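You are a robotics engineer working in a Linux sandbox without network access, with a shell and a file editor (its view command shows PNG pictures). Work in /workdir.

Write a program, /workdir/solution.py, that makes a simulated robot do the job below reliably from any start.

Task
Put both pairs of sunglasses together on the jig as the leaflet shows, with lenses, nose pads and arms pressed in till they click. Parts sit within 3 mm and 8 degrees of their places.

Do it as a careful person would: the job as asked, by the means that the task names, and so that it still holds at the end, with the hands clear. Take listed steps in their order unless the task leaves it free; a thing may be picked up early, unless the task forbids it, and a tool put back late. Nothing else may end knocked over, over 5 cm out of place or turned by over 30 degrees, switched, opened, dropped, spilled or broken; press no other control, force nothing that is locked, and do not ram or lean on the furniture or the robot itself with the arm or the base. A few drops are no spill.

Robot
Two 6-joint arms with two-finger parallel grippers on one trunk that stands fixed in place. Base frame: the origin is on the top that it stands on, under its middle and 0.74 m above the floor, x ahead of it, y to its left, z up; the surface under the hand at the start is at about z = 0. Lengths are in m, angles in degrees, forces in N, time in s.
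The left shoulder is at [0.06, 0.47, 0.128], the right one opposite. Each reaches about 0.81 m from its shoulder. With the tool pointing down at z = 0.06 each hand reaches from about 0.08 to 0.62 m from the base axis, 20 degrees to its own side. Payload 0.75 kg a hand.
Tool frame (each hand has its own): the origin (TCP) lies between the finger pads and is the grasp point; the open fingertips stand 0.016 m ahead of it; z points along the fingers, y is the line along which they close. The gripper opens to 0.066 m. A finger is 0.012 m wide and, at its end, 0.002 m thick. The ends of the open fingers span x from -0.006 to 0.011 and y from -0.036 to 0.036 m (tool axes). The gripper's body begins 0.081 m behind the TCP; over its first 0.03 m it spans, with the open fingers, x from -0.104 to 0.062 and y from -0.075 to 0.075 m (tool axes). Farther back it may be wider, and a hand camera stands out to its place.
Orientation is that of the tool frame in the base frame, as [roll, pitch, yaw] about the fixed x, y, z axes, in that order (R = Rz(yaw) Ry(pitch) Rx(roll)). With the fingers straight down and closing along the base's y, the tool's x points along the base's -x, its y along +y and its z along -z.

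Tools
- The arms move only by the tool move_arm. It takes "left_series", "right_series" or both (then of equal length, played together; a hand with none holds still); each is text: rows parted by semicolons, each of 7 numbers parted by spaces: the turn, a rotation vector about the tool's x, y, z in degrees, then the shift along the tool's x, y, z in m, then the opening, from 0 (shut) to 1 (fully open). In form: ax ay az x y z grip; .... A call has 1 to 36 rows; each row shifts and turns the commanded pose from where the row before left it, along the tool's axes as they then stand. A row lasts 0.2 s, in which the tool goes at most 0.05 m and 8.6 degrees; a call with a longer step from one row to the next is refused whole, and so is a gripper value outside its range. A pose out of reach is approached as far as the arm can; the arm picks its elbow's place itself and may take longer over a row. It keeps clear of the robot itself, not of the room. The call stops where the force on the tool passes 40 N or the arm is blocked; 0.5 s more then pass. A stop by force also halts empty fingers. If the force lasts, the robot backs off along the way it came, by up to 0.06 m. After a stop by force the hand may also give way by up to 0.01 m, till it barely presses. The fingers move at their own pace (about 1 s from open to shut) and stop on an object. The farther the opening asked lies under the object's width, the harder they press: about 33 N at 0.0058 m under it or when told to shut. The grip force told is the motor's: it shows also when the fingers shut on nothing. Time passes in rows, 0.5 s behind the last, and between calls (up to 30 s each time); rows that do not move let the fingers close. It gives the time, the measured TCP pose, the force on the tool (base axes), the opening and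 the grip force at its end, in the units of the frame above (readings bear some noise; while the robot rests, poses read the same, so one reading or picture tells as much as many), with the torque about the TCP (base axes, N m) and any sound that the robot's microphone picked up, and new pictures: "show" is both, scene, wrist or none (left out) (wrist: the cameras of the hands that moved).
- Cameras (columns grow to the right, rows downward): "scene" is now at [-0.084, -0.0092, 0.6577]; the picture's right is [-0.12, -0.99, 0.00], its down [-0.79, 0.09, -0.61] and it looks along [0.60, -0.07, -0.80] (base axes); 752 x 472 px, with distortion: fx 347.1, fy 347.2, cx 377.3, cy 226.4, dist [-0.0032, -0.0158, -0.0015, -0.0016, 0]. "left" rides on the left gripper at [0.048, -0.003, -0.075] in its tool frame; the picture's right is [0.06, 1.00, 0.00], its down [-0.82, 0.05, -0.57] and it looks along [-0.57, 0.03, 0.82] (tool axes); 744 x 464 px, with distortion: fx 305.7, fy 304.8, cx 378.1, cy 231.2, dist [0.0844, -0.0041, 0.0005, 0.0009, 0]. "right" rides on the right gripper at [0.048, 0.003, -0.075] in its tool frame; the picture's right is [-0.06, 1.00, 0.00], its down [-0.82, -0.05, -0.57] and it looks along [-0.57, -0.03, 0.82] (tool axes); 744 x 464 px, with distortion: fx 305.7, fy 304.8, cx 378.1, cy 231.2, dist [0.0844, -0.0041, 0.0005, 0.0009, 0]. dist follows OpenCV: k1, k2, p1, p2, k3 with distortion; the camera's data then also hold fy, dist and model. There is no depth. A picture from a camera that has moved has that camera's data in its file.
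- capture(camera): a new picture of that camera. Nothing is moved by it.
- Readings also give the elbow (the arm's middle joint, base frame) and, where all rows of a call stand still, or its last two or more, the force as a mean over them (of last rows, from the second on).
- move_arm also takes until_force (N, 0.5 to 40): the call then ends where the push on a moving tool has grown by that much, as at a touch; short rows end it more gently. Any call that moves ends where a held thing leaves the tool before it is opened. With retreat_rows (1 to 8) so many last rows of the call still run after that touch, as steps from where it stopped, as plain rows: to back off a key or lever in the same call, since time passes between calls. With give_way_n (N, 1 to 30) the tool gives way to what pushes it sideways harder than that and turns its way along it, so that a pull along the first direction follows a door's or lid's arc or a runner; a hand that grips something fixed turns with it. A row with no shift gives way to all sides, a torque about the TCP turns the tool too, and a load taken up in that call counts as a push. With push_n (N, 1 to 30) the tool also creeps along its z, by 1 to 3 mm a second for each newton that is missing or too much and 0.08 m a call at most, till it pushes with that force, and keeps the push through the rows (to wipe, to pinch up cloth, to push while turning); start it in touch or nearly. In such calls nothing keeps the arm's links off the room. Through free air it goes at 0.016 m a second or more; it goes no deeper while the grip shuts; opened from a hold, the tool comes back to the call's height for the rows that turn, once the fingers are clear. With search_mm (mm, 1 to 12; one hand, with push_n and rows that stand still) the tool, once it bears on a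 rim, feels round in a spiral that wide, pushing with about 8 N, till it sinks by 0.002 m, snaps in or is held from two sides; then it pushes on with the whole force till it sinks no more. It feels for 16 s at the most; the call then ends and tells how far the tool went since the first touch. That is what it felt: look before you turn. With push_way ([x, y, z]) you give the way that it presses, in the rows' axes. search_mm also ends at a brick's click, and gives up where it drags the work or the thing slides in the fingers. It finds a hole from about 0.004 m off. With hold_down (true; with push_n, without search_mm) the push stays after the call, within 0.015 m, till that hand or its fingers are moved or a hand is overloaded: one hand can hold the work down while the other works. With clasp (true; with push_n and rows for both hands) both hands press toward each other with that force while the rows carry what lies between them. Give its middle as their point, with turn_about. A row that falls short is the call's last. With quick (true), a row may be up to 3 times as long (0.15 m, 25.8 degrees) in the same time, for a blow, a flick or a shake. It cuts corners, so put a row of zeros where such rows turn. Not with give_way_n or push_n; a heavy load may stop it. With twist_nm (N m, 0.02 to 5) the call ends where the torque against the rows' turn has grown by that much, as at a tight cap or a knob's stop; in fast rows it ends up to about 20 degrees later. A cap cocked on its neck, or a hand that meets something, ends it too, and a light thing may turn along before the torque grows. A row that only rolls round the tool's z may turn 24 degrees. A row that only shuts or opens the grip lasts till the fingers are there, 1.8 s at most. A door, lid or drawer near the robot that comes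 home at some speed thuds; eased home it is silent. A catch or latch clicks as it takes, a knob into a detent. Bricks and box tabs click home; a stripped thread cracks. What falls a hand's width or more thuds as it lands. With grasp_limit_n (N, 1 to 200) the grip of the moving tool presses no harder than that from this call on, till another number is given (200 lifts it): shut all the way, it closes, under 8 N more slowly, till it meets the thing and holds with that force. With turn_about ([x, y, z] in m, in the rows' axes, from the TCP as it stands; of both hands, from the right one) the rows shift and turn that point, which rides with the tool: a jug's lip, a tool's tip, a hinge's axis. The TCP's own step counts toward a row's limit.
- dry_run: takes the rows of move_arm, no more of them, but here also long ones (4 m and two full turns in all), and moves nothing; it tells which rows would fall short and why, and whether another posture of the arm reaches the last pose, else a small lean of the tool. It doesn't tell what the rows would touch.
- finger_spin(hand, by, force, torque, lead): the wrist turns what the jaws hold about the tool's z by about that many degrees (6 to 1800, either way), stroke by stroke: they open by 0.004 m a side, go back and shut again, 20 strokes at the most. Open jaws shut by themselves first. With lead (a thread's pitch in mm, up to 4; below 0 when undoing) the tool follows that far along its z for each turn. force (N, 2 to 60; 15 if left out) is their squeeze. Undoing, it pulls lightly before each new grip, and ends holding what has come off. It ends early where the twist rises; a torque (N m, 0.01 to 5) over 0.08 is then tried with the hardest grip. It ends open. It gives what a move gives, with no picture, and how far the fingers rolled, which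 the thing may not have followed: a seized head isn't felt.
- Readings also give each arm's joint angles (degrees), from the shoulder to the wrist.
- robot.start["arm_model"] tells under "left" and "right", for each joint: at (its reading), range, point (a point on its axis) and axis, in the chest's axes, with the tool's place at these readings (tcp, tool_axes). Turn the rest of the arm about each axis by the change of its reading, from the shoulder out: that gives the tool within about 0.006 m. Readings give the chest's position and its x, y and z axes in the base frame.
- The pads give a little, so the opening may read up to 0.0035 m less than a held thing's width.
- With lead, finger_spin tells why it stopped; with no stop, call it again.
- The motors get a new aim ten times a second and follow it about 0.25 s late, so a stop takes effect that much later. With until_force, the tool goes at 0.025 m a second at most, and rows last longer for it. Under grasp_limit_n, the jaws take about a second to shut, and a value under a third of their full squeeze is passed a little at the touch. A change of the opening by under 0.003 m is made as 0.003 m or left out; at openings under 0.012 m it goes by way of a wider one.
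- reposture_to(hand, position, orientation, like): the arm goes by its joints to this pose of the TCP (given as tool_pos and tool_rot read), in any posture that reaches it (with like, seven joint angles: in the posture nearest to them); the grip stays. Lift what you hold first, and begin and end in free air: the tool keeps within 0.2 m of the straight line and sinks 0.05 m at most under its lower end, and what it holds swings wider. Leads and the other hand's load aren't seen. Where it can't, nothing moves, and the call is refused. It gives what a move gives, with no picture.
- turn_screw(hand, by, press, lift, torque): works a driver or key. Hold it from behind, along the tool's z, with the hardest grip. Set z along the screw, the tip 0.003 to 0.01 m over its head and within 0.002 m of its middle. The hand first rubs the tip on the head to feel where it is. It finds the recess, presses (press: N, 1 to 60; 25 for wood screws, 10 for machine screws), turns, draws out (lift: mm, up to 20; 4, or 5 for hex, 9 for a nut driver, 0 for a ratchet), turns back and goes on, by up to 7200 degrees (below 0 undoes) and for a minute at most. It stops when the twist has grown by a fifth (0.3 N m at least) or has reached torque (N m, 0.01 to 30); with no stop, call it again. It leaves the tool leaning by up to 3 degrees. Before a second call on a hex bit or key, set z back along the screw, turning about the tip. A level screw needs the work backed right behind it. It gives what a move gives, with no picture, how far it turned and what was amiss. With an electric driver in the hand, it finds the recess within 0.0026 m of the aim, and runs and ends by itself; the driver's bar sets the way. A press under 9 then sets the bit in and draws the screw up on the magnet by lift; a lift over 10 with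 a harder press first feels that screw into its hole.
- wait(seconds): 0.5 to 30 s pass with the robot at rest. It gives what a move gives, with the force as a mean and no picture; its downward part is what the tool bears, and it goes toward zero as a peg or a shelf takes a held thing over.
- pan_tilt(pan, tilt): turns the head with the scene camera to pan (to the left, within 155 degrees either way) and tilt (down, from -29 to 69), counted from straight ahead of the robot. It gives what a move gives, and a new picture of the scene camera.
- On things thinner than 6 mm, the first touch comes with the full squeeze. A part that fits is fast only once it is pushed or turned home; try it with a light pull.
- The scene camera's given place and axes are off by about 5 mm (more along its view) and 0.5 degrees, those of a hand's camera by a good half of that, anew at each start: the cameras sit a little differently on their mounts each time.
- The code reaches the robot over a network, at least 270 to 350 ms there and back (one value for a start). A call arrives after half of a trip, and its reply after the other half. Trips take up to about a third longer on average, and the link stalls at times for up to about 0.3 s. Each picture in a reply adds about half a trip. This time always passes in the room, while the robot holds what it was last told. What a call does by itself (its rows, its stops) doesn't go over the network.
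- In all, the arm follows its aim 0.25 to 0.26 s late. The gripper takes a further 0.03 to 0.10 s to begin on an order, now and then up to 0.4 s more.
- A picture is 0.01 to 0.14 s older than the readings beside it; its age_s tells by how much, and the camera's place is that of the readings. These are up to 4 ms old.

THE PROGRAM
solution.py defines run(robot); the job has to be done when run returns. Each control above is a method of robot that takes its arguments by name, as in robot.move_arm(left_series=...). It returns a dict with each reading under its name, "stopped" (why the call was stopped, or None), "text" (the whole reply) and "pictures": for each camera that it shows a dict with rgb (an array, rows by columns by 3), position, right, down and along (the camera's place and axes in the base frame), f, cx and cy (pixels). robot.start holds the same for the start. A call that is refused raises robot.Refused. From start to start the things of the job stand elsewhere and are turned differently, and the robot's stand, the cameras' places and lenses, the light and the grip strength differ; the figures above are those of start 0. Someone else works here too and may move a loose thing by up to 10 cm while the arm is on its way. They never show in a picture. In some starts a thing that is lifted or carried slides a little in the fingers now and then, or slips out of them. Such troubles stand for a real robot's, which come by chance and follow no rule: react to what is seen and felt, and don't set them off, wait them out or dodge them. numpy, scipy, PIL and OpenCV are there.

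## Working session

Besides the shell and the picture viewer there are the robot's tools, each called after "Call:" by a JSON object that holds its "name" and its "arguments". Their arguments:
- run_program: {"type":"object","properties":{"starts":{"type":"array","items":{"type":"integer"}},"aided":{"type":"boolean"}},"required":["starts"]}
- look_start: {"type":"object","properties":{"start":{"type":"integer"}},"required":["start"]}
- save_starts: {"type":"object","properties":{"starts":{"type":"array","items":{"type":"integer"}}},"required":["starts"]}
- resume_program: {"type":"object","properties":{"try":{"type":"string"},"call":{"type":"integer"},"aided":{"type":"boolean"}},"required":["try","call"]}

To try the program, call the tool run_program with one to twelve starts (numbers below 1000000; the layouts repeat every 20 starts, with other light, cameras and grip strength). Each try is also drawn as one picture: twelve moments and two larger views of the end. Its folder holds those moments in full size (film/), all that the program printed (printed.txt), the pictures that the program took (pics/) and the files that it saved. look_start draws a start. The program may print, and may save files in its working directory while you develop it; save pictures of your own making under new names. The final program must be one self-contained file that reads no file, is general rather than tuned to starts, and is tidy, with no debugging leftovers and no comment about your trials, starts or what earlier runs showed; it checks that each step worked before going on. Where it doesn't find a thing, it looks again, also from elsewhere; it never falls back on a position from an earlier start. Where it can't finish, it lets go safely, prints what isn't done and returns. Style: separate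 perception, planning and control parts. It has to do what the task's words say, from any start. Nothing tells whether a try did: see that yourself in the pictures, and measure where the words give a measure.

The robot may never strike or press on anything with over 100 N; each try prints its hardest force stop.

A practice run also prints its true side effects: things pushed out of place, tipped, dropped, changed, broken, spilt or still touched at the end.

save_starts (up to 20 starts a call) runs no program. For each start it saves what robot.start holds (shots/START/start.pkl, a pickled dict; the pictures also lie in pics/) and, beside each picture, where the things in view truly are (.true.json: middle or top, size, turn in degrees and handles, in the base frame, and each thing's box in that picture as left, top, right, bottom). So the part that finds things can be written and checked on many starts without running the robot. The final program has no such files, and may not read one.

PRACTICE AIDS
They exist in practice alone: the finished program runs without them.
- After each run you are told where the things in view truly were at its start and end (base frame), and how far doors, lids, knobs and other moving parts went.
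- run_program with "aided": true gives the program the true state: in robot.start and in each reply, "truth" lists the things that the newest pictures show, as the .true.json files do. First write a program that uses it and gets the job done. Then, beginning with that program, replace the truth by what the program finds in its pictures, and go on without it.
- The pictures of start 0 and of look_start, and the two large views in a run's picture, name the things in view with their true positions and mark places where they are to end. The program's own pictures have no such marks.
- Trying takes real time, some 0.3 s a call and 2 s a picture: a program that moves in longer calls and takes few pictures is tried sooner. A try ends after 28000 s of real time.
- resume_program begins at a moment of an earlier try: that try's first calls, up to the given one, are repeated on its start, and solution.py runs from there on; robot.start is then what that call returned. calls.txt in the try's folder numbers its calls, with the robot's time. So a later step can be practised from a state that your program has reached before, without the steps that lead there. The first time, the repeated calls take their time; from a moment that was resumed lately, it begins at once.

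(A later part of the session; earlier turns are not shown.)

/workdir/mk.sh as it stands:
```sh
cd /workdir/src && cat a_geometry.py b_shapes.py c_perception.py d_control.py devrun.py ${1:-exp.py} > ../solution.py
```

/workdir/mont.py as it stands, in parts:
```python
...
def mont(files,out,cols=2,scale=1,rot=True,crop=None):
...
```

```bash
cd /workdir; ls; ls src; wc -l src/*; cat src/mk.sh; cat src/a_geometry.py src/b_shapes.py
```

```text
ba.py
ba_board.py
ba_jig.py
board.pkl
board2.pkl
body.py
fing.pkl
fing.py
fing2.py
geo.py
hyst.npy
jig.pkl
kin.py
lib0.py
lib1.py
mk.sh
mont.py
pics
plot.py
runs
shots
solution.py
src
start0
t.py
t2.py
t3.py
tab.py
a_geometry.py
b_shapes.py
c_perception.py
d_control.py
dev.py
devrun.py
exp.py
   76 src/a_geometry.py
  183 src/b_shapes.py
  157 src/c_perception.py
  113 src/d_control.py
   12 src/dev.py
   34 src/devrun.py
   19 src/exp.py
  594 total
"""Puts two pairs of sunglasses together on the jig, in the leaflet's order.

Lengths are in mm and angles in degrees, except in the calls to the robot. A pose is a 4 x 4 matrix.
The parts of this file: geometry, shapes, perception, control, planning, the job.
"""
import cv2
import numpy as np
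from scipy.spatial import ConvexHull
from scipy.spatial.transform import Rotation

# ======================================================================================================
# Geometry
# ======================================================================================================

UP = np.array([0.0, 0.0, 1.0])


def pose(axes=np.eye(3), place=(0, 0, 0)):
    matrix = np.eye(4)
    matrix[:3, :3], matrix[:3, 3] = axes, place
    return matrix


def shift(x=0.0, y=0.0, z=0.0):
    return pose(place=(x, y, z))


def turn(x=0.0, y=0.0, z=0.0):
    """The turn by a rotation vector."""
    return pose(Rotation.from_rotvec([x, y, z], degrees=True).as_matrix())


def step(six):
    """The pose that six numbers stand for: a shift, then a rotation vector."""
    return shift(*six[:3]) @ turn(*six[3:])


def six(matrix):
    return np.r_[matrix[:3, 3], Rotation.from_matrix(matrix[:3, :3]).as_rotvec(degrees=True)]


def inv(matrix):
    return pose(matrix[:3, :3].T, -matrix[:3, :3].T @ matrix[:3, 3])


def apply(matrix, points):
    return np.asarray(points, float) @ matrix[:3, :3].T + matrix[:3, 3]


def unit(vectors):
    return vectors / np.maximum(np.linalg.norm(vectors, axis=-1, keepdims=True), 1e-12)


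def gap(start, end):
    """The shift and the turn, in the outer frame's axes, that lead from one pose to another."""
    return six(pose(end[:3, :3] @ start[:3, :3].T, end[:3, 3] - start[:3, 3]))


def moved(start, by):
    """A pose shifted, and turned about its own origin, in the outer frame's axes."""
    return pose(turn(*by[3:])[:3, :3] @ start[:3, :3], start[:3, 3] + by[:3])


def heading(matrix):
    return np.degrees(np.arctan2(matrix[1, 0], matrix[0, 0]))


def tilt(matrix):
    return np.degrees(np.arccos(np.clip(matrix[2, 2], -1, 1)))


def fingers_down(yaw=0.0, pitch=0.0):
    """The tool pointing down, its camera facing along yaw; pitch leans the fingertips that way."""
    return turn(z=yaw) @ turn(y=180 - pitch)


# ======================================================================================================
# Shapes: what the things look like. In each frame x points away from the robot, y left and z up.
# ======================================================================================================

class Shape:
    """Points on a thing's edges, and the upright prisms that can hide them."""

    def __init__(self):
        self.points, self.along, self.side_a, self.side_b = (np.zeros((0, 3)) for _ in range(4))
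        self.hollow = np.zeros(0, bool)
        self.prisms = []

    def edge(self, points, along, side_a, side_b, hollow=False):
        """Adds points with the edge's direction and the normals of the two faces that meet there."""
        for name, value in (("points", points), ("along", along), ("side_a", side_a), ("side_b", side_b)):
            setattr(self, name, np.vstack([getattr(self, name), np.broadcast_to(value, points.shape)]))
        self.hollow = np.r_[self.hollow, np.broadcast_to(hollow, len(points))]

    def line(self, start, end, side_a, side_b, spacing=2.0, hollow=False):
        start, end = np.array(start, float), np.array(end, float)
        count = max(3, int(np.linalg.norm(end - start) / spacing))
        share = (np.arange(count)[:, None] + 1.0) / (count + 1)
        self.edge(start + share * (end - start), unit(end - start), side_a, side_b, hollow)

    def circle(self, x, y, z, radius, facing=1, outer=1, hollow=False, count=56):
        angle = (np.arange(count) + 0.5) * 2 * np.pi / count
        out = np.c_[np.cos(angle), np.sin(angle), 0 * angle]
        self.edge([x, y, z] + radius * out, np.cross(UP, out), outer * out, facing * UP, hollow)

    def outline(self, corners, z, facing=1, outer=1, spacing=2.0, hollow=False):
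        """Level edges between corners that run counterclockwise."""
        for start, end in zip(corners[:-1], corners[1:]):
            out = np.cross(unit(np.r_[np.subtract(end, start), 0]), UP)
            self.line((*start, z), (*end, z), outer * out, facing * UP, spacing, hollow)

    def box(self, x, y, half_x, half_y, low, high, spacing=2.0, stands=True):
        corners = rectangle(x, y, half_x, half_y)
        self.outline(corners, high, spacing=spacing)
        self.outline(corners, low, 1 if stands else -1, spacing=spacing, hollow=stands)
        for cx, cy in corners[:4]:
            self.line((cx, cy, low), (cx, cy, high), [np.sign(cx - x), 0, 0], [0, np.sign(cy - y), 0], spacing)
        self.block(x, y, half_x, half_y, low, high)

    def block(self, x, y, half_x, half_y, low, high):
        self.prisms.append(("block", np.array([x, y, low]), high - low, half_x, half_y))

    def ring(self, x, y, inner, outer, low, high):
        self.prisms.append(("ring", np.array([x, y, low]), high - low, inner, outer))

    def add(self, other, place):
        self.edge(other.points + place, other.along, other.side_a, other.side_b, other.hollow)
        self.prisms += [(kind, foot + place, *size) for kind, foot, *size in other.prisms]
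        return self

    def seen_from(self, eye):
        """Which edge points show clearly from this place."""
        sight = unit(eye - self.points)
        a, b = (sight * self.side_a).sum(1), (sight * self.side_b).sum(1)
        less, more = np.minimum(a, b), np.maximum(a, b)
        seen = np.where(self.hollow, less > 0.15, (more > 0.12) & ((less < 0) | (less > 0.3)))
        rise = np.where(np.abs(sight[:, 2]) < 1e-3, 1e-3, sight[:, 2])
        for kind, foot, height, u, v in self.prisms:
            levels = foot[2] + np.linspace(0.1, height - 0.1, int(np.clip(height / 1.5, 3, 12)))
            reach = (levels[:, None] - self.points[:, 2]) / rise
            x = self.points[:, 0] + reach * sight[:, 0] - foot[0]
            y = self.points[:, 1] + reach * sight[:, 1] - foot[1]
            if kind == "ring":
                inside = (x * x + y * y < (v - 0.2) ** 2) & (np.hypot(x, y) > u + 0.2)
            else:
                inside = (np.abs(x) < u - 0.2) & (np.abs(y) < v - 0.2)
            seen &= ~(inside & (reach > 0.3)).any(0)
        return seen

    def hulls(self):
        """Corner points of convex bodies that together cover the thing."""
        angle = np.arange(16) * np.pi / 8
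        bodies = []
        for kind, foot, height, u, v in self.prisms:
            base = v * np.c_[np.cos(angle), np.sin(angle)] if kind == "ring" else rectangle(0, 0, u, v)
            bodies.append(foot + [(x, y, z) for x, y in base for z in (0, height)])
        return bodies


def rectangle(x, y, half_x, half_y):
    return [(x + i * half_x, y + j * half_y) for i, j in ((-1, -1), (1, -1), (1, 1), (-1, 1), (-1, -1))]


RIM_Y, RIM_RADIUS, RIM_HEIGHT, LEDGE = 33.7, 27.5, 5.0, 2.5
SOCKET_X, SOCKET_Y, SOCKET_TOP = 13.0, 65.8, 10.4
PEG_X = 11.0
LENS_RADIUS, LENS_HEIGHT = 22.6, 3.0
PAD_HALF_WIDTH, PAD_HEIGHT = 8.65, 9.5
NEST_Y, NEST_Z = 85.8, 30.0


def front_shape():
    """The origin lies between the rims' middles, at their underside."""
    shape = Shape()
    for side in (-1, 1):
        y = side * RIM_Y
        shape.circle(0, y, RIM_HEIGHT, RIM_RADIUS)
        shape.circle(0, y, 0, RIM_RADIUS, facing=-1)
        shape.circle(0, y, RIM_HEIGHT, 23.2, outer=-1)
        shape.circle(0, y, LEDGE, 20.9, outer=-1)
        shape.ring(0, y, 23.2, RIM_RADIUS, 0, RIM_HEIGHT)
        shape.ring(0, y, 20.9, RIM_RADIUS, 0, LEDGE)
        shape.box(SOCKET_X, side * SOCKET_Y, 6.25, 4.8, 0, SOCKET_TOP, stands=False)
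        shape.outline(rectangle(SOCKET_X, side * SOCKET_Y, 3.5, 2.0), SOCKET_TOP + 0.01, outer=-1, spacing=1.5)
        shape.block(SOCKET_X, side * 61, 6.25, 3, 0, RIM_HEIGHT)
    shape.outline([(15.4, -8), (15.4, 8)], RIM_HEIGHT)
    shape.outline([(6.5, 6), (6.5, -6)], RIM_HEIGHT)
    shape.block(PEG_X, 0, 4.5, 12, 0, RIM_HEIGHT)
    return shape


def lens_shape():
    """The origin is the middle of the underside."""
    shape = Shape()
    shape.circle(0, 0, LENS_HEIGHT, LENS_RADIUS, count=80)
    shape.circle(0, 0, 0, LENS_RADIUS, facing=-1, count=80)
    shape.ring(0, 0, -1, LENS_RADIUS, 0, LENS_HEIGHT)
    return shape


def pad_shape():
    """The origin is the middle of the body's underside; the legs point toward the robot."""
    shape, w = Shape(), PAD_HALF_WIDTH
    shape.outline([(-16, -w), (4.8, -w), (4.8, w), (-16, w)], PAD_HEIGHT, spacing=1.0)
    shape.outline([(-16, 5.6), (-4.8, 2.8), (-4.8, -2.8), (-16, -5.6)], PAD_HEIGHT, spacing=1.0)
    shape.block(0, 0, 4.8, w, 0, PAD_HEIGHT)
    for side in (-1, 1):
        shape.block(-10.4, side * 6.6, 5.6, 2.05, 2, PAD_HEIGHT)
    return shape


def board_shape():
    """The origin is on the table under the board's middle."""
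    shape = Shape()
    shape.box(0, 0, 85, 85, 0, 9, spacing=5)
    shape.box(65, 0, 12, 60, 9, 44, spacing=4)
    for side in (-1, 1):
        shape.block(-55, side * RIM_Y, 16, 18, 9, 20.4)
    return shape


def jig_shape():
    """The origin is on the table under the jig's middle."""
    shape = Shape()
    shape.box(0, 0, 49.5, 170, 0, 18, spacing=5)
    for nest in (-NEST_Y, NEST_Y):
        for side in (-1, 1):
            y = nest + side * RIM_Y
            shape.circle(0, y, NEST_Z, 24.8)
            shape.circle(0, y, NEST_Z + 1.0, 19.9)
            shape.circle(0, y, 18, 24.8, hollow=True)
            shape.ring(0, y, -1, 24.8, 18, NEST_Z)
            shape.ring(0, y, -1, 19.9, NEST_Z, NEST_Z + 1.0)
            shape.box(SOCKET_X, nest + side * SOCKET_Y, 5.9, 4.45, 18, NEST_Z - 0.4)
        shape.ring(-10, nest, -1, 4.5, 18, 35)
    return shape


TIP_Z = 15.5          # the fingertips, ahead of the TCP
TIP_X = 4.0           # the middle of their ends
TIP_FAR, TIP_NEAR = np.array([-1.0, -0.2, 15.1]), np.array([8.95, 0.1, 15.95])
FAR_EDGE, NEAR_EDGE = np.array([-0.366, 0.102, -1.0]), np.array([0.196, 0.454, -1.0])


def finger_outlines(opening):
    """Each finger's outline as its own camera sees it, in the tool frame, from the far root to the near one."""
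    bend = TIP_NEAR + 36 * NEAR_EDGE
    line = np.array([TIP_FAR + 62 * FAR_EDGE, TIP_FAR, TIP_NEAR, bend, bend + [0, 90, 0]]) + [0, opening / 2, 0]
    return line, line * [1, -1, 1]


def fingers_shape(opening):
    shape = Shape()
    for root, far, near, bend, _ in finger_outlines(opening):
        for start, end, spacing in ((far, far + 0.6 * (root - far), 2.5), (far, near, 1), (near, bend, 2.5)):
            shape.line(start, end, [0.6, 0, -0.8], [-0.6, 0, 0.8], spacing)
    return shape

cat: src/mk.sh: No such file or directory
```

```bash
cd /workdir; cat src/c_perception.py src/d_control.py src/devrun.py src/dev.py
```

```text
# ======================================================================================================
# Perception: poses of known shapes from single pictures
# ======================================================================================================

class Picture:
    """A picture with its lens, the camera's pose and what is known to stand in its way."""

    def __init__(self, data):
        self.rgb = np.asarray(data["rgb"])
        self.smooth = cv2.GaussianBlur(self.rgb.astype(np.float32), (0, 0), 0.7)
        self.focal = np.array([data["f"], data.get("fy", data["f"])], float)
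        self.centre = np.array([data["cx"], data["cy"]], float)
        self.dist = np.array(data.get("dist", np.zeros(5)), float)
        axes = Rotation.from_matrix(np.array([data["right"], data["down"], data["along"]], float).T)
        self.pose = pose(axes.as_matrix(), 1000 * np.array(data["position"], float))
        self.size = np.array(self.rgb.shape[1::-1])
        self.blinds = []
        self._slopes = None

    def pixels(self, points):
        """Where points of the camera's frame show."""
        depth = np.maximum(points[..., 2], 1.0)
        x, y = np.clip(points[..., 0] / depth, -2, 2), np.clip(points[..., 1] / depth, -2, 2)
        k1, k2, p1, p2, k3 = self.dist
        r = x * x + y * y
        scale = 1 + r * (k1 + r * (k2 + r * k3))
        return self.centre + self.focal * np.stack([x * scale + 2 * p1 * x * y + p2 * (r + 2 * x * x),
                                                    y * scale + p1 * (r + 2 * y * y) + 2 * p2 * x * y], -1)

    def blind(self, corners):
        """Leaves out what lies in line with a convex body, given by its corners in the camera's frame."""
        self.blinds.append(ConvexHull(corners[:, :2] / np.maximum(corners[:, 2:], 5.0)).equations)

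    def clear(self, points, margin=4.0):
        """Which points of the camera's frame show in the picture, away from its border and its blinds."""
        pixels = self.pixels(points)
        clear = (points[..., 2] > 15) & ((pixels > margin + 2) & (pixels < self.size - margin - 3)).all(-1)
        flat = points[..., :2] / np.maximum(points[..., 2:], 1.0)
        for sides in self.blinds:
            clear &= (flat @ sides[:, :2].T + sides[:, 2]).max(-1) > margin / self.focal[0]
        return clear

    def colours(self, pixels):
        pixels = pixels.astype(np.float32)
        return cv2.remap(self.smooth, pixels[..., 0], pixels[..., 1], cv2.INTER_CUBIC, None, cv2.BORDER_REPLICATE)

    def slopes(self):
        """The edges' directions as complex numbers of twice their angle, near 1 in size on a clear edge."""
        if self._slopes is None:
            soft = cv2.GaussianBlur(self.smooth, (0, 0), 1.3)
            slope = (cv2.Sobel(soft, -1, 1, 0) + 1j * cv2.Sobel(soft, -1, 0, 1)) / 8
            slope = np.take_along_axis(slope, np.abs(slope).argmax(2)[..., None], 2)[..., 0]
            self._slopes = slope * slope / (np.abs(slope) ** 2 + 4)
        return self._slopes


def edge_pixels(picture, points, along, in_camera):
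    """Where edge points show, and the edges' normals there."""
    pixels = picture.pixels(apply(in_camera, points))
    run = unit(picture.pixels(apply(in_camera, points + 0.1 * along)) - pixels)
    return pixels, np.stack([run[..., 1], -run[..., 0]], -1)


def visible(picture, shape, in_camera):
    seen = shape.seen_from(inv(in_camera)[:3, 3]) & picture.clear(apply(in_camera, shape.points))
    return shape.points[seen], shape.along[seen]


def nearest_edges(picture, pixels, normals, reach):
    """How far along its normal the likeliest edge lies from each pixel, and how much that counts (0 to 1)."""
    steps = np.arange(-reach - 1, reach + 1.01, 0.25)
    line = pixels[:, None] + steps[None, :, None] * normals[:, None]
    aside = normals[:, None, ::-1] * [-1, 1]
    profile = sum(picture.colours(line + k * aside) for k in (-1, 0, 1)) / 3
    slope, steps = np.linalg.norm(profile[:, 4:] - profile[:, :-4], axis=2), steps[2:-2]
    peak = (slope[:, 1:-1] >= slope[:, :-2]) & (slope[:, 1:-1] > slope[:, 2:])
    merit = slope[:, 1:-1] * peak * np.exp(-0.5 * (steps[1:-1] / (0.8 * reach)) ** 2)
    best, rows = merit.argmax(1) + 1, np.arange(len(pixels))
    before, top, after = slope[rows, best - 1], slope[rows, best], slope[rows, best + 1]
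    offset = steps[best] + 0.125 * (before - after) / np.minimum(before - 2 * top + after, -1e-6)
    weight = np.where((merit.max(1) > 0) & (top > 3), np.minimum(top / 15, 1), 0)
    return np.where(weight > 0, offset, 0), weight


class Fit:
    """A shape's pose in the base frame, with the share and the number of its edge points that were found."""

    def __init__(self, where, share=0.0, count=0):
        self.pose, self.share, self.count = where, share, count


def refine(picture, shape, guess, spread, reaches=(6, 4, 3, 2, 2)):
    """Lays the shape's edges on the picture's. The guess is good to spread: six numbers in its own axes."""
    start = in_camera = inv(picture.pose) @ guess
    trust = (0.5 / np.array(spread, float)) ** 2
    for reach in reaches:
        points, along = visible(picture, shape, in_camera)
        if len(points) < 8:
            return Fit(guess)
        pixels, normals = edge_pixels(picture, points, along, in_camera)
        offset, weight = nearest_edges(picture, pixels, normals, reach)
        found = pixels + offset[:, None] * normals
        for _ in range(4):
            seen = apply(in_camera, points)
            miss = ((picture.pixels(seen) - found) * normals).sum(1)
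            pull = np.c_[normals, -(normals * seen[:, :2]).sum(1) / seen[:, 2]] * picture.focal[0] / seen[:, 2:]
            pull = pull @ in_camera[:3, :3]
            slope = np.c_[pull, np.radians(np.cross(points, pull))]
            counts = weight ** 2 / (1 + (miss / (reach / 5)) ** 2)
            change = np.linalg.solve(slope.T @ (slope * counts[:, None]) + np.diag(trust),
                                     slope.T @ (counts * miss) + trust * six(inv(start) @ in_camera))
            in_camera = in_camera @ step(-change)
    hits = (np.abs(miss) < 0.9) & (weight > 0)
    return Fit(picture.pose @ in_camera, hits.mean(), int(hits.sum()))


def search(picture, shape, guess, changes, sweep, keep=4):
    """The few best poses among changes of the guess, each also swept across the picture by so many pixels."""
    in_camera = inv(picture.pose) @ guess
    points, along = visible(picture, shape, in_camera)
    if len(points) < 8:
        return [guess]
    points, along = points[::1 + len(points) // 300], along[::1 + len(points) // 300]
    slopes = np.pad(picture.slopes(), sweep + 1)
    offsets = np.arange(-sweep, sweep + 1, 2)
    results = []
    for change in changes:
        pixels, normals = edge_pixels(picture, points, along, in_camera @ change)
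        columns, rows = (np.clip(np.round(pixels), 0, picture.size - 1).astype(int) + sweep + 1).T
        wanted = (normals[:, 0] - 1j * normals[:, 1]) ** 2
        score = (slopes[rows + offsets[:, None, None], columns + offsets[None, :, None]] @ wanted).real
        row, column = np.unravel_index(score.argmax(), score.shape)
        middle = apply(in_camera @ change, points).mean(0)
        across = np.array([offsets[column], offsets[row]]) * middle[2] / picture.focal
        results.append((score.max(), picture.pose @ shift(*across) @ in_camera @ change))
    return [where for _, where in sorted(results, key=lambda result: -result[0])[:keep]]


def locate(picture, shape, guess, sweep=30, rolls=(-4, -2, 0, 2, 4), depths=(-8, 0, 8)):
    """The pose of a thing that shows within sweep pixels of the guess."""
    eye = inv(guess) @ picture.pose
    changes = [eye @ shift(z=depth) @ turn(z=roll) @ inv(eye) for depth in depths for roll in rolls]
    fits = [refine(picture, shape, start, [10, 10, 10, 3, 3, 3], (8, 6, 4, 3, 2, 2))
            for start in search(picture, shape, guess, changes, sweep)]
    return max(fits, key=lambda fit: fit.count)


def camera_mount(picture, tool, opening):
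    """The hand camera's pose in the tool frame, from where the fingers show, and how well they fit."""
    shape = fingers_shape(opening)
    changes = [shift(*(depth * (inv(tool) @ picture.pose)[:3, 2])) for depth in range(-15, 16, 3)]
    fits = [refine(picture, shape, start, [9, 9, 9, 0.3, 0.3, 0.3])
            for start in search(picture, shape, tool, changes, 36)]
    best = max(fits, key=lambda fit: fit.count)
    return inv(best.pose) @ picture.pose, best.share


# ======================================================================================================
# Control: one arm with soft, sticky joints
# ======================================================================================================

FULL_OPENING = 66.0
JOINTS = [0, 1, 3, 4, 5, 6]
STICTION = np.array([0.25, 0.9, 0.45, 0.35, 0.35, 0.4])     # how far a joint's aim may lead before it slips


ROCKING = np.array([1, 1, -1, 1, 1, 1])
SH = [1.8, 0.4, 12]
PAR = dict(slip=0.5, kin=0.5, G=4, sat=0.65, hold=14, ki=0.2)
TRACE = []


class Hand:
    def __init__(self, robot, side):
        self.robot, self.side = robot, side
        self.take(robot.start)
        self.aim = self.pose
        self.grip = self.opening
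        self.mount = None
        self.rest = np.zeros(6)     # the lead of the aim that leaves a joint at rest

    def take(self, reply):
        def reading(name):
            return np.array(reply[f"{self.side}_{name}"], float)
        self.reply = reply
        axes = Rotation.from_euler("xyz", reading("tool_rot"), degrees=True).as_matrix()
        self.pose = pose(axes, 1000 * reading("tool_pos"))
        self.opening = 1000 * float(reading("width"))
        self.force = reading("contact_force")
        self.joints = reading("joint angles")

    def jacobian(self, point):
        """How a point on the hand shifts, and the hand turns, for one degree of each joint."""
        model = (self.robot.start.get("arm_model") or ARM_MODEL)[self.side]
        link, columns = shift(*1000 * np.array(self.reply["chest position"])), []
        for joint in JOINTS:
            axis, at = unit(np.array(model["axis"][joint], float)), 1000 * np.array(model["point"][joint])
            way = link[:3, :3] @ axis
            columns.append(np.r_[np.radians(np.cross(way, point - apply(link, at))), way])
            link = link @ shift(*at) @ turn(*axis * (self.joints[joint] - model["at"][joint])) @ shift(*-at)
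        return np.array(columns).T

    def send(self, aims, **options):
        """Leads the aim through these poses, one a row."""
        for first in range(0, len(aims), 36):
            rows = []
            for aim in aims[first:first + 36]:
                change, self.aim = six(inv(self.aim) @ aim), aim
                rows.append(" ".join("%.6f" % v for v in (*change[3:], *change[:3] / 1000, self.grip / FULL_OPENING)))
            self.take(self.robot.move_arm(**{self.side + "_series": "; ".join(rows)}, **options))
        return self.reply

    def move(self, *goals, pace=30.0, hold=0, **options):
        """Straight lines through the goals, at pace mm a row."""
        aims, start = [], self.aim
        for goal in goals:
            way = gap(start, goal)
            count = int(max(np.linalg.norm(way[:3]) / pace, np.linalg.norm(way[3:]) / 7)) + 1
            aims += [moved(start, way * (k + 1) / count) for k in range(count)]
            start = goal
        return self.send(aims + [start] * hold, **options)

    def set_grip(self, opening, **options):
        self.grip = opening
        return self.send([self.aim] * 2, **options)

    def shake(self, goal):
        """Goes to the goal and rocks every joint to rest there, which shows where the joints rest."""
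        by = self.jacobian(self.pose[:3, 3]) @ (STICTION * ROCKING)
        centre = moved(goal, self.jacobian(self.pose[:3, 3]) @ self.rest)
        self.move(centre)
        self.send([moved(centre, by * size * (-1) ** k) for k, size in enumerate(np.linspace(SH[0], SH[1], SH[2]))
                   for _ in range(2)] + [centre])
        self.rest = np.linalg.solve(self.jacobian(self.pose[:3, 3]), gap(self.pose, self.aim))

    def settle(self, goal, point=(0, 0, TIP_Z), across=0.25, down=0.4, rounds=25):
        """Brings a point of the tool to its place at the goal. Sticking joints creep the last bit."""
        limit = STICTION[:3]
        for count in range(rounds):
            here = apply(self.pose, point)
            miss = apply(goal, point) - here
            if np.hypot(*miss[:2]) < across and abs(miss[2]) < down:
                break
            jacobian = self.jacobian(here)
            arm = np.linalg.solve(jacobian[:3, :3], miss)
            slips = np.abs(arm) > PAR['slip'] * limit
            lead = np.where(slips, arm + PAR['kin'] * limit * np.sign(arm), np.clip(PAR['G'] * arm, -PAR['sat'] * limit, PAR['sat'] * limit))
            before = self.pose
            self.lead(np.r_[lead, 0, 0, 0], 2 if slips.any() else PAR['hold'])
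            TRACE.append((self.reply['time_s'], miss, arm, lead, np.linalg.solve(self.jacobian(self.pose[:3, 3]), gap(before, self.pose)), self.rest.copy()))
            self.rest[:3] += np.clip(PAR['ki'] * arm, -0.05 * limit, 0.05 * limit)
        self.rounds = count
        say('settle', count, miss, gap(self.pose, goal)[3:], self.rest[:3])
        return miss

    def lead(self, lead, hold, **options):
        """Sets each joint's aim so far beyond where it would rest."""
        by = self.jacobian(self.pose[:3, 3]) @ (self.rest + lead)
        return self.move(moved(self.pose, by), hold=hold, **options)

    def picture(self):
        self.send([self.aim] * 2, show="wrist")
        picture = Picture(self.reply["pictures"][self.side])
        if self.mount is not None:
            picture.pose = self.pose @ self.mount
            for outline in finger_outlines(self.opening):
                picture.blind(apply(inv(self.mount), outline))
        return picture


import pickle
np.set_printoptions(precision=2,suppress=True,linewidth=170)
say=print
def draw(pic,items,k=2,crop=None,gamma=1):
    im=cv2.resize((255*(pic.rgb[...,::-1]/255.)**gamma).astype(np.uint8),None,fx=k,fy=k,interpolation=cv2.INTER_CUBIC)
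    for j,(shape,where) in enumerate(items):
        c=inv(pic.pose)@where;P,T=visible(pic,shape,c)
        for u in pic.pixels(apply(c,P)): cv2.circle(im,tuple(int(v) for v in np.round(((u+.5)*k-.5)*16)),12,[(0,255,0),(255,255,0),(0,255,255),(255,0,255)][j%4],-1,cv2.LINE_AA,4)
    im=im[::-1,::-1]
    if crop: im=im[crop[1]*k:crop[3]*k,crop[0]*k:crop[2]*k]
    return np.ascontiguousarray(im)
def keep(name,pic,items=()):
    cv2.imwrite(name+'.jpg',draw(pic,items));pickle.dump((dict(rgb=pic.rgb,focal=pic.focal,centre=pic.centre,dist=pic.dist,pose=pic.pose,blinds=pic.blinds),[w for s,w in items]),open(name+'.pkl','wb'))
def truth(reply,word):
    t=reply.get('truth');t=t['things'] if isinstance(t,dict) else t
    return [(x['name'],x['centre'],x['yaw']+90,x['tilt'],x['foot_top_z']) for x in t or [] if word in x['name']]
def extra(h):
    keys=('time_s','left_','right_','chest','head','left j','right j')
    return [l for l in h.reply['text'].split('\n') if not l.startswith(keys)]
FRONT,LENS,PAD,JIG=front_shape(),lens_shape(),pad_shape(),jig_shape()
def tips(x,y,z,yaw=0,pitch=0,at=TIP_X): return shift(x,y,z)@fingers_down(yaw,pitch)@shift(-at,0,-TIP_Z)
def look(h,shape,guess,name,held=None,wide=True):
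    pic=h.picture()
    if held:
        for body in held[0].hulls(): pic.blind(apply(inv(h.mount)@held[1],body))
    f=locate(pic,shape,guess) if wide else refine(pic,shape,guess,[5,5,5,1,1,1])
    say(name,'t',h.reply['time_s'],'%.2f'%f.share,f.count,six(inv(guess)@f.pose));keep(name,pic,[(shape,f.pose)]);pic.blinds=pic.blinds[:2];return pic,f.pose
def part(pic,shape,guess,name,spread=[2,2,2,3,3,3]):
    f=refine(pic,shape,guess,spread);say(name,'%.2f'%f.share,f.count,six(inv(guess)@f.pose));keep(name,pic,[(shape,f.pose)]);return f.pose
def sync(h,g):
    o=h.robot.reposture_to(hand=h.side,position=list(g[:3,3]/1000),orientation=list(Rotation.from_matrix(g[:3,:3]).as_euler('xyz',degrees=True)),like=list(h.joints));h.take(o);h.aim=g
MOUNT0=step([41.14,3.26,-67.94,-26.8,-28.67,90.48])
START=None
ARM_MODEL={'left': {'at': [29.57, -8.9, 0.0, 93.14, -0.08, 96.57, 29.4], 'range': [[-175.0, 175.0], [-104.0, 70.0], [0.0, 0.0], [2.0, 178.0], [-175.0, 175.0], [-105.0, 126.0], [-175.0, 175.0]], 'point': [[0.06, 0.47, -0.048], [0.06, 0.47, 0.0], [0.06, 0.47, 0.0], [0.0708, 0.4639, 0.3056], [0.2439, 0.3657, 0.3257], [0.3304, 0.3166, 0.3358], [0.3292, 0.3174, 0.231]], 'axis': [[0.0, 0.0, -1.0], [0.4935, 0.8697, 0.0], [0.0, 0.0, 0.0], [0.4935, 0.8697, 0.0], [-0.8653, 0.491, -0.1005], [0.4934, 0.8698, 0.0014], [0.0114, -0.0081, 0.9999]], 'slides': [False, False, False, False, False, False, False], 'tcp': [0.3282, 0.3182, 0.1361], 'tool_axes': [[-0.9999, 0.002, 0.0106], [0.0021, 1.0, 0.0081], [-0.0106, 0.0081, -0.9999]]}, 'right': {'at': [63.19, 34.48, 0.0, 41.44, 0.09, 105.13, 62.86], 'range': [[-175.0, 175.0], [-104.0, 70.0], [0.0, 0.0], [2.0, 178.0], [-175.0, 175.0], [-105.0, 126.0], [-175.0, 175.0]], 'point': [[0.06, -0.47, -0.048], [0.06, -0.47, 0.0], [0.06, -0.47, 0.0], [0.1587,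 -0.2746, 0.2136], [0.2463, -0.1015, 0.2623], [0.29, -0.0149, 0.2866], [0.289, -0.0165, 0.1819]], 'axis': [[0.0, 0.0, 1.0], [-0.8925, 0.4511, 0.0], [0.0, 0.0, 0.0], [-0.8925, 0.4511, 0.0], [0.4375, 0.8657, 0.2433], [-0.8927, 0.4507, 0.0016], [-0.0097, -0.0156, -0.9998]], 'slides': [False, False, False, False, False, False, False], 'tcp': [0.2881, -0.018, 0.0869], 'tool_axes': [[-0.9999, -0.0053, 0.009], [-0.0054, 0.9999, -0.0156], [-0.0089, -0.0156, -0.9998]]}}
import json,pickle
np.set_printoptions(precision=2,suppress=True,linewidth=170)
def load(f):
    d=json.load(open(f[:-4]+'.json'));d['rgb']=cv2.imread(f)[...,::-1].copy();return Picture(d)
def draw(pic,items,k=2,crop=None,gamma=1):
    im=cv2.resize((255*(pic.rgb[...,::-1]/255.)**gamma).astype(np.uint8),None,fx=k,fy=k,interpolation=cv2.INTER_CUBIC)
    for j,(shape,where) in enumerate(items):
        c=inv(pic.pose)@where;P,T=visible(pic,shape,c)
        for u in pic.pixels(apply(c,P)): cv2.circle(im,tuple(int(v) for v in np.round(((u+.5)*k-.5)*16)),12,[(0,255,0),(255,255,0),(0,255,255),(255,0,255)][j%4],-1,cv2.LINE_AA,4)
    im=im[::-1,::-1]
    if crop: im=im[crop[1]*k:crop[3]*k,crop[0]*k:crop[2]*k]
    return np.ascontiguousarray(im)
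```

```bash
cd /workdir; cat mk.sh; cat src/exp.py; cat tab.py; ls runs; ls runs/011_start0 runs/011_start0/pics | head -80; cat mont.py
```

```text
cd /workdir/src && cat a_geometry.py b_shapes.py c_perception.py d_control.py devrun.py ${1:-exp.py} > ../solution.py
def run(robot):
    h=Hand(robot,'right');g=tips(260,-100,160,0,0);h.move(g);sync(h,g)
    def raw(row,n):
        h.take(robot.move_arm(right_series='; '.join([row+' 1']*n)));return np.array(h.reply.get('right_mean force',h.force))
    for k in range(6): say('still',raw('0 0 0 0 0 0',12),gap(g,h.pose))
    for k in range(24):
        raw('0 0 0 0 %s 0'%('0.0002' if k<12 else '-0.0002'),1);say('ramp',k,raw('0 0 0 0 0 0',12),gap(g,h.pose))
    p=h.pose
    for k in range(6): raw('0 0 0 0.00004 0 0',36)
    say('tiny shift 8.64',gap(p,h.pose));p=h.pose
    for k in range(4): raw('0 0 0.04 0 0 0',36)
    say('tiny turn 5.76',gap(p,h.pose));p=h.pose
    for k in range(2): raw('0 0 0 0.00026 0 0',36)
    say('shift 18.72',gap(p,h.pose));p=h.pose
    for k in range(2): raw('0 0 0.26 0 0 0',36)
    say('turn 18.72',gap(p,h.pose));p=h.pose
    sync(h,g)
    for k in range(3):
        h.send([g@shift(x=30)@turn(z=8),g]*8);h.send([g]*3);say('loops',gap(g,h.pose))
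import json,pickle
for i in range(20):
    th={}
    for c in ['scene','left','right']:
        for t in json.load(open(f'shots/{i}/pics/000_{c}.true.json'))['things']:
            th[(t['name'],tuple(t['centre']))]=t
    s=pickle.load(open(f'shots/{i}/start.pkl','rb'))
    print('---',i, 'L',s['left_tool_pos'],s['left_tool_rot'],'R',s['right_tool_pos'],s['right_tool_rot'],s['head pan, tilt'], s['chest position'])
    for (n,c),t in sorted(th.items()):
        if 'board' in n or 'jig' in n or 'leaf' in n or 'front' in n or not any(w in n for w in ['lens','pad','arm']): print('   ',n,c,t['size'],t['yaw'])
002_start1
003_start0
004_start0
005_start0
006_start0
007_start0
008_start0
009_start0
010_start2
010_start3
011_start0
012_start0
013_start0
013_start3
014_start0
015_start0
016_start0
017_start0
runs/011_start0:
b0.jpg
b0.pkl
b1.jpg
b1.pkl
b2.jpg
b2.pkl
calls.txt
film
film.png
held.jpg
held.pkl
jig0.jpg
jig0.pkl
jig1.jpg
jig1.pkl
jig2.jpg
jig2.pkl
jig3.jpg
jig3.pkl
jig4.jpg
jig4.pkl
jig5.jpg
jig5.pkl
pics
printed.txt
solution.py

runs/011_start0/pics:
000_left.json
000_left.png
000_right.json
000_right.png
000_scene.json
000_scene.png
001_right.json
001_right.png
004_right.json
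004_right.png
007_right.json
007_right.png
009_right.json
009_right.png
025_right.json
025_right.png
029_right.json
029_right.png
032_right.json
032_right.png
046_right.json
046_right.png
098_right.json
098_right.png
102_right.json
102_right.png
import cv2,sys,numpy as np
def mont(files,out,cols=2,scale=1,rot=True,crop=None):
    ims=[]
    for f in files:
        im=cv2.imread(f) if isinstance(f,str) else f
        if crop: im=im[crop[1]:crop[3],crop[0]:crop[2]]
        if rot: im=im[::-1,::-1]
        im=cv2.resize(im,None,fx=scale,fy=scale,interpolation=cv2.INTER_CUBIC if scale>1 else cv2.INTER_AREA)
        if isinstance(f,str): cv2.putText(im,f.split('/')[-1],(3,14),0,0.5,(0,255,255),1)
        ims.append(im)
    h=max(i.shape[0] for i in ims);w=max(i.shape[1] for i in ims)
    ims=[np.pad(i,((0,h-i.shape[0]),(0,w-i.shape[1]),(0,0))) for i in ims]
    while len(ims)%cols: ims.append(np.zeros_like(ims[0]))
    cv2.imwrite(out,np.vstack([np.hstack(ims[i:i+cols]) for i in range(0,len(ims),cols)]))
```

View /workdir/start0/pics/000_scene.png

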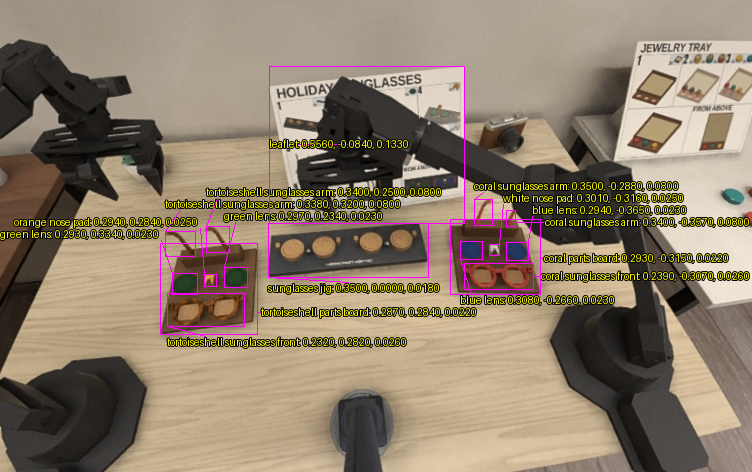

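```bash
cd /workdir; cat runs/011_start0/solution.py | sed -n '/^def run/,$p'; cat runs/011_start0/printed.txt | head -60; python -c "
from mont import mont
import glob
f=sorted(glob.glob('runs/011_start0/pics/*right.png'))
mont([f[i] for i in (1,3,4,5,8,9)],'/tmp/m.png',cols=2)
"
```

```text
def run(robot):
    h=Hand(robot,'right');h.aim=h.pose
    h.mount,s=camera_mount(h.picture(),h.pose,h.opening);say(six(h.mount),s)
    B=board_shape().add(FRONT,[-55.2,0,20.4]).add(LENS,[8,50,21.8]).add(LENS,[8,-50,21.8]).add(PAD,[12.8,0,20.4])
    O=shift(293,-315,0)@turn(z=-8);Jg=shift(350,0,0)
    h.move(Jg@tips(0,-NEST_Y-RIM_Y,100,90));pic,Jg=look(h,JIG,Jg,'jig0')
    h.move(Jg@tips(0,-NEST_Y-RIM_Y,180,90),O@tips(-55,-RIM_Y,180,90),O@tips(-55,-RIM_Y,80,90));pic,O=look(h,B,O,'b0')
    h.move(O@tips(-55,-RIM_Y,40,90));pic,O=look(h,B,O,'b1',wide=False)
    f=refine(pic,FRONT,O@shift(-55.2,0,20.4),[2,2,.3,.3,.3,2]);F=f.pose;say('front',six(inv(O)@F),f.share,f.count)
    g=F@tips(0,-RIM_Y,-0.5,90);h.move(g,pace=8);h.settle(g,across=.6,down=.7)
    pic,O=look(h,B,O,'b2',wide=False);F=refine(pic,FRONT,F,[2,2,.3,.3,.3,2]).pose
    h.set_grip(0);say('grip',h.opening,h.reply['right_grip_force'],extra(h));inh=inv(h.pose)@F
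    h.move(shift(z=40)@h.aim,pace=10);pic=h.picture();f=refine(pic,FRONT,h.pose@inh,[2,2,2,3,3,3]);say('held',six(inv(h.pose@inh)@f.pose),f.share,f.count,truth(h.reply,'coral sunglasses front'))
    keep('held',pic,[(FRONT,f.pose)]);inh=inv(h.pose)@f.pose
    h.move(O@tips(-55,-RIM_Y,110,90),Jg@shift(0,-NEST_Y,NEST_Z+80)@inv(inh),Jg@shift(0,-NEST_Y,NEST_Z+25)@inv(inh))
    pic,Jg=look(h,JIG,Jg,'jig1',(FRONT,inh),False)
    pic.blinds=pic.blinds[:2];f=refine(pic,FRONT,h.pose@inh,[2,2,2,3,3,3]);say('held',six(inv(h.pose@inh)@f.pose),f.share,f.count);inh=inv(h.pose)@f.pose
    g=Jg@shift(0,-NEST_Y,NEST_Z+5)@inv(inh);h.move(g,pace=8);h.settle(g,inh[:3,3])
    pic,Jg=look(h,JIG,Jg,'jig2',(FRONT,inh),False)
    for z in (3,1.5,0,-1.5):
        g=Jg@shift(0,-NEST_Y,NEST_Z+z)@inv(inh);h.settle(g,inh[:3,3],rounds=10);say(z,six(inv(Jg)@h.pose@inh),h.force)
    pic,Jg=look(h,JIG,Jg,'jig3',(FRONT,inh),False)
    h.send([h.aim]*10,push_n=5);say(six(inv(Jg)@h.pose@inh),h.force,extra(h))
    h.set_grip(62);say(six(inv(Jg)@h.pose@inh),h.force,extra(h))
    h.move(shift(z=30)@h.aim,pace=10);say('aimerr',gap(h.aim,h.pose))
    S=jig_shape();S.prisms+=Shape().add(FRONT,[0,-NEST_Y,NEST_Z]).prisms
    pic,Jg=look(h,S,Jg,'jig4',None,False);f=refine(pic,FRONT,Jg@shift(0,-NEST_Y,NEST_Z),[2,2,2,3,3,3]);say('front on jig',six(inv(Jg)@f.pose),f.share,truth(h.reply,'coral sunglasses front'))
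    keep('jig5',pic,[(S,Jg),(FRONT,f.pose)])
    g=shift(z=10)@h.pose
    o=robot.reposture_to(hand='right',position=list(g[:3,3]/1000),orientation=list(Rotation.from_matrix(g[:3,:3]).as_euler('xyz',degrees=True)),like=list(h.joints));h.take(o);say(gap(g,h.pose),o['time_s'],extra(h))
    say(robot.dry_run(right_series='0 0 0 0 0 0 1'))
[ 41.14   3.26 -67.94 -26.8  -28.67  90.48] 0.9625
jig0 t 6.2 0.75 472 [ 0.8   6.1   8.87  1.61  1.07 -2.52]
b0 t 11.9 0.83 492 [-2.17  3.34  0.46  1.55  0.84 -3.  ]
b1 t 14.8 0.83 439 [ 1.1  -1.66 -0.01 -0.12 -0.22 -0.22]
front [-55.22  -0.04  20.46  -0.13  -0.02  -0.01] 0.8844984802431611 291
settle 9 [-0.25 -0.21 -0.19] [-0.93 -0.38  0.75] [0.01 0.07 0.  ]
b2 t 41.4 0.81 424 [ 1.18 -1.27 -0.07 -0.01 -0.13 -0.22]
grip 54.1 33.0 []
held [-0.64  0.35  0.09  0.19  0.06 -0.63] 0.8208955223880597 275 [('coral sunglasses front', [0.236, -0.31, 0.061], -9.0, 1, [0.054, 0.067])]
jig1 t 51.7 0.81 236 [ 1.54 -0.79  0.58  0.05 -0.11 -0.22]
held [-0.16 -0.27 -1.4  -0.35 -0.76  0.7 ] 0.3940298507462687 132
settle 8 [-0.02 -0.05  0.02] [-0.07 -0.42  0.1 ] [-0.04  0.01  0.18]
jig2 t 75.6 0.86 230 [ 0.67 -0.44 -0.36 -0.12 -0.09 -0.13]
settle 9 [-0.09  0.16  0.11] [-0.4  -0.68  0.15] [-0.02  0.1   0.12]
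3 [  0.1  -85.96  26.9    0.37   0.7   -0.17] [1.3 1.3 0.2]
settle 8 [0.   0.11 0.01] [-0.02 -0.91  0.25] [0.08 0.19 0.11]
1.5 [  0.   -85.91  25.49  -0.03   0.9   -0.27] [-3.6 -4.6 -0.8]
settle 9 [-0.48  0.23  0.37] [ 0.32 -0.33 -0.73] [0.19 0.15 0.09]
0 [  0.4  -86.02  23.64  -0.35   0.33   0.71] [1.4 0.2 2.6]
settle 9 [-0.53  0.07 -0.92] [ 0.43 -0.23 -0.72] [0.31 0.5  0.08]
-1.5 [  0.52 -85.85  23.38  -0.45   0.23   0.71] [-3.8 -6.2  6.4]
jig3 t 174.1 0.82 195 [ 0.19 -0.14 -0.23  0.03 -0.05 -0.01]
[  0.36 -85.69  23.66  -0.48   0.28   0.72] [-4.  -5.7  7.3] []
[ -1.01 -83.17  22.68  -0.08   0.48   0.73] [-1.  -0.1  1.7] []
aimerr [ -2.16  -2.94 -10.1   -0.83   1.02  -0.03]
jig4 t 181.4 0.79 294 [-0.48  0.14  0.09 -0.05 -0.21  0.07]
front on jig [ -0.52 -86.63  24.84   0.01   0.08  -0.37] 0.8818443804034583 [('coral sunglasses front', [0.349, -0.085, 0.036], 0.0, 0, [0.03, 0.041])]
[-2.7  -2.9  -8.4  -0.96  0.85  0.1 ] 182.8 []
{'stopped': None, 'text': 'every row is in reach', 'every row is in reach': '', 'truth': [{'name': 'tortoiseshell sunglasses front', 'centre': [0.232, 0.282, 0.026], 'size': [0.141, 0.055, 0.011], 'yaw': -88.0, 'tilt': 0, 'foot_top_z': [0.02, 0.031]}, {'name': 'coral sunglasses front', 'centre': [0.349, -0.085, 0.036], 'size': [0.141, 0.055, 0.011], 'yaw': -90.0, 'tilt': 0, 'foot_top_z': [0.03, 0.041]}, {'name': 'green lens', 'centre': [0.293, 0.334, 0.023], 'size': [0.046, 0.046, 0.003], 'yaw': -88.0, 'tilt': 0, 'foot_top_z': [0.022, 0.025]}, {'name': 'green lens', 'centre': [0.297, 0.234, 0.023], 'size': [0.046, 0.046, 0.003], 'yaw': -88.0, 'tilt': 0, 'foot_top_z': [0.022, 0.025]}, {'name': 'orange nose pad', 'centre': [0.294, 0.284, 0.025], 'size': [0.017, 0.021, 0.01], 'yaw': -88.0, 'tilt': 0, 'foot_top_z': [0.02, 0.03]}, {'name': 'tortoiseshell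 sunglasses arm', 'centre': [0.338, 0.32, 0.08], 'size': [0.006, 0.033, 0.14], 'yaw': -88.0, 'tilt': 1, 'foot_top_z': [0.009, 0.15]}, {'name': 'tortoiseshell sunglasses arm', 'centre': [0.34, 0.25, 0.08], 'size': [0.006, 0.033, 0.14], 'yaw': -88.0, 'tilt': 1, 'foot_top_z': [0.009, 0.15]}, {'name': 'blue lens', 'centre': [0.308, -0.266, 0.023], 'size': [0.046, 0.046, 0.003], 'yaw': -98.0, 'tilt': 0, 'foot_top_z': [0.022, 0.025]}, {'name': 'blue lens', 'centre': [0.294, -0.365, 0.023], 'size': [0.046, 0.046, 0.003], 'yaw': -98.0, 'tilt': 0, 'foot_top_z': [0.022, 0.025]}, {'name': 'white nose pad', 'centre': [0.301, -0.316, 0.025], 'size': [0.017, 0.021, 0.01], 'yaw': -98.0, 'tilt': 0, 'foot_top_z': [0.02, 0.03]}, {'name': 'coral sunglasses arm', 'centre': [0.35, -0.288, 0.08], 'size': [0.006, 0.033, 0.14], 'yaw': -98.0, 'tilt': 1, 'foot_top_z': [0.009, 0.15]}, {'name': 'coral sunglasses arm', 'centre': [0.34, -0.357, 0.08], 'size': [0.006, 0.033, 0.14], 'yaw': -98.0, 'tilt': 1, 'foot_top_z': [0.009, 0.15]}, {'name': 'sunglasses jig', 'centre': [0.35, 0.0, 0.018], 'size': [0.34, 0.1, 0.035], 'yaw': -90.0, 'tilt': 0, 'foot_top_z': [0.0, 0.035]}, {'name': 'leaflet', 'centre': [0.556, -0.084, 0.133], 'size': [0.42, 0.193, 0.265], 'yaw': -85.0, 'tilt': 0, 'foot_top_z': [0.0, 0.265]}, {'name': 'coral parts board', 'centre': [0.293, -0.315, 0.022], 'size': [0.17, 0.17, 0.044], 'yaw': -98.0, 'tilt': 0, 'foot_top_z': [0.0, 0.044]}, {'name': 'tortoiseshell parts board', 'centre': [0.287, 0.284, 0.022], 'size': [0.17, 0.17, 0.044], 'yaw': -88.0, 'tilt': 0, 'foot_top_z': [0.0, 0.044]}], 'pictures': {}}
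```

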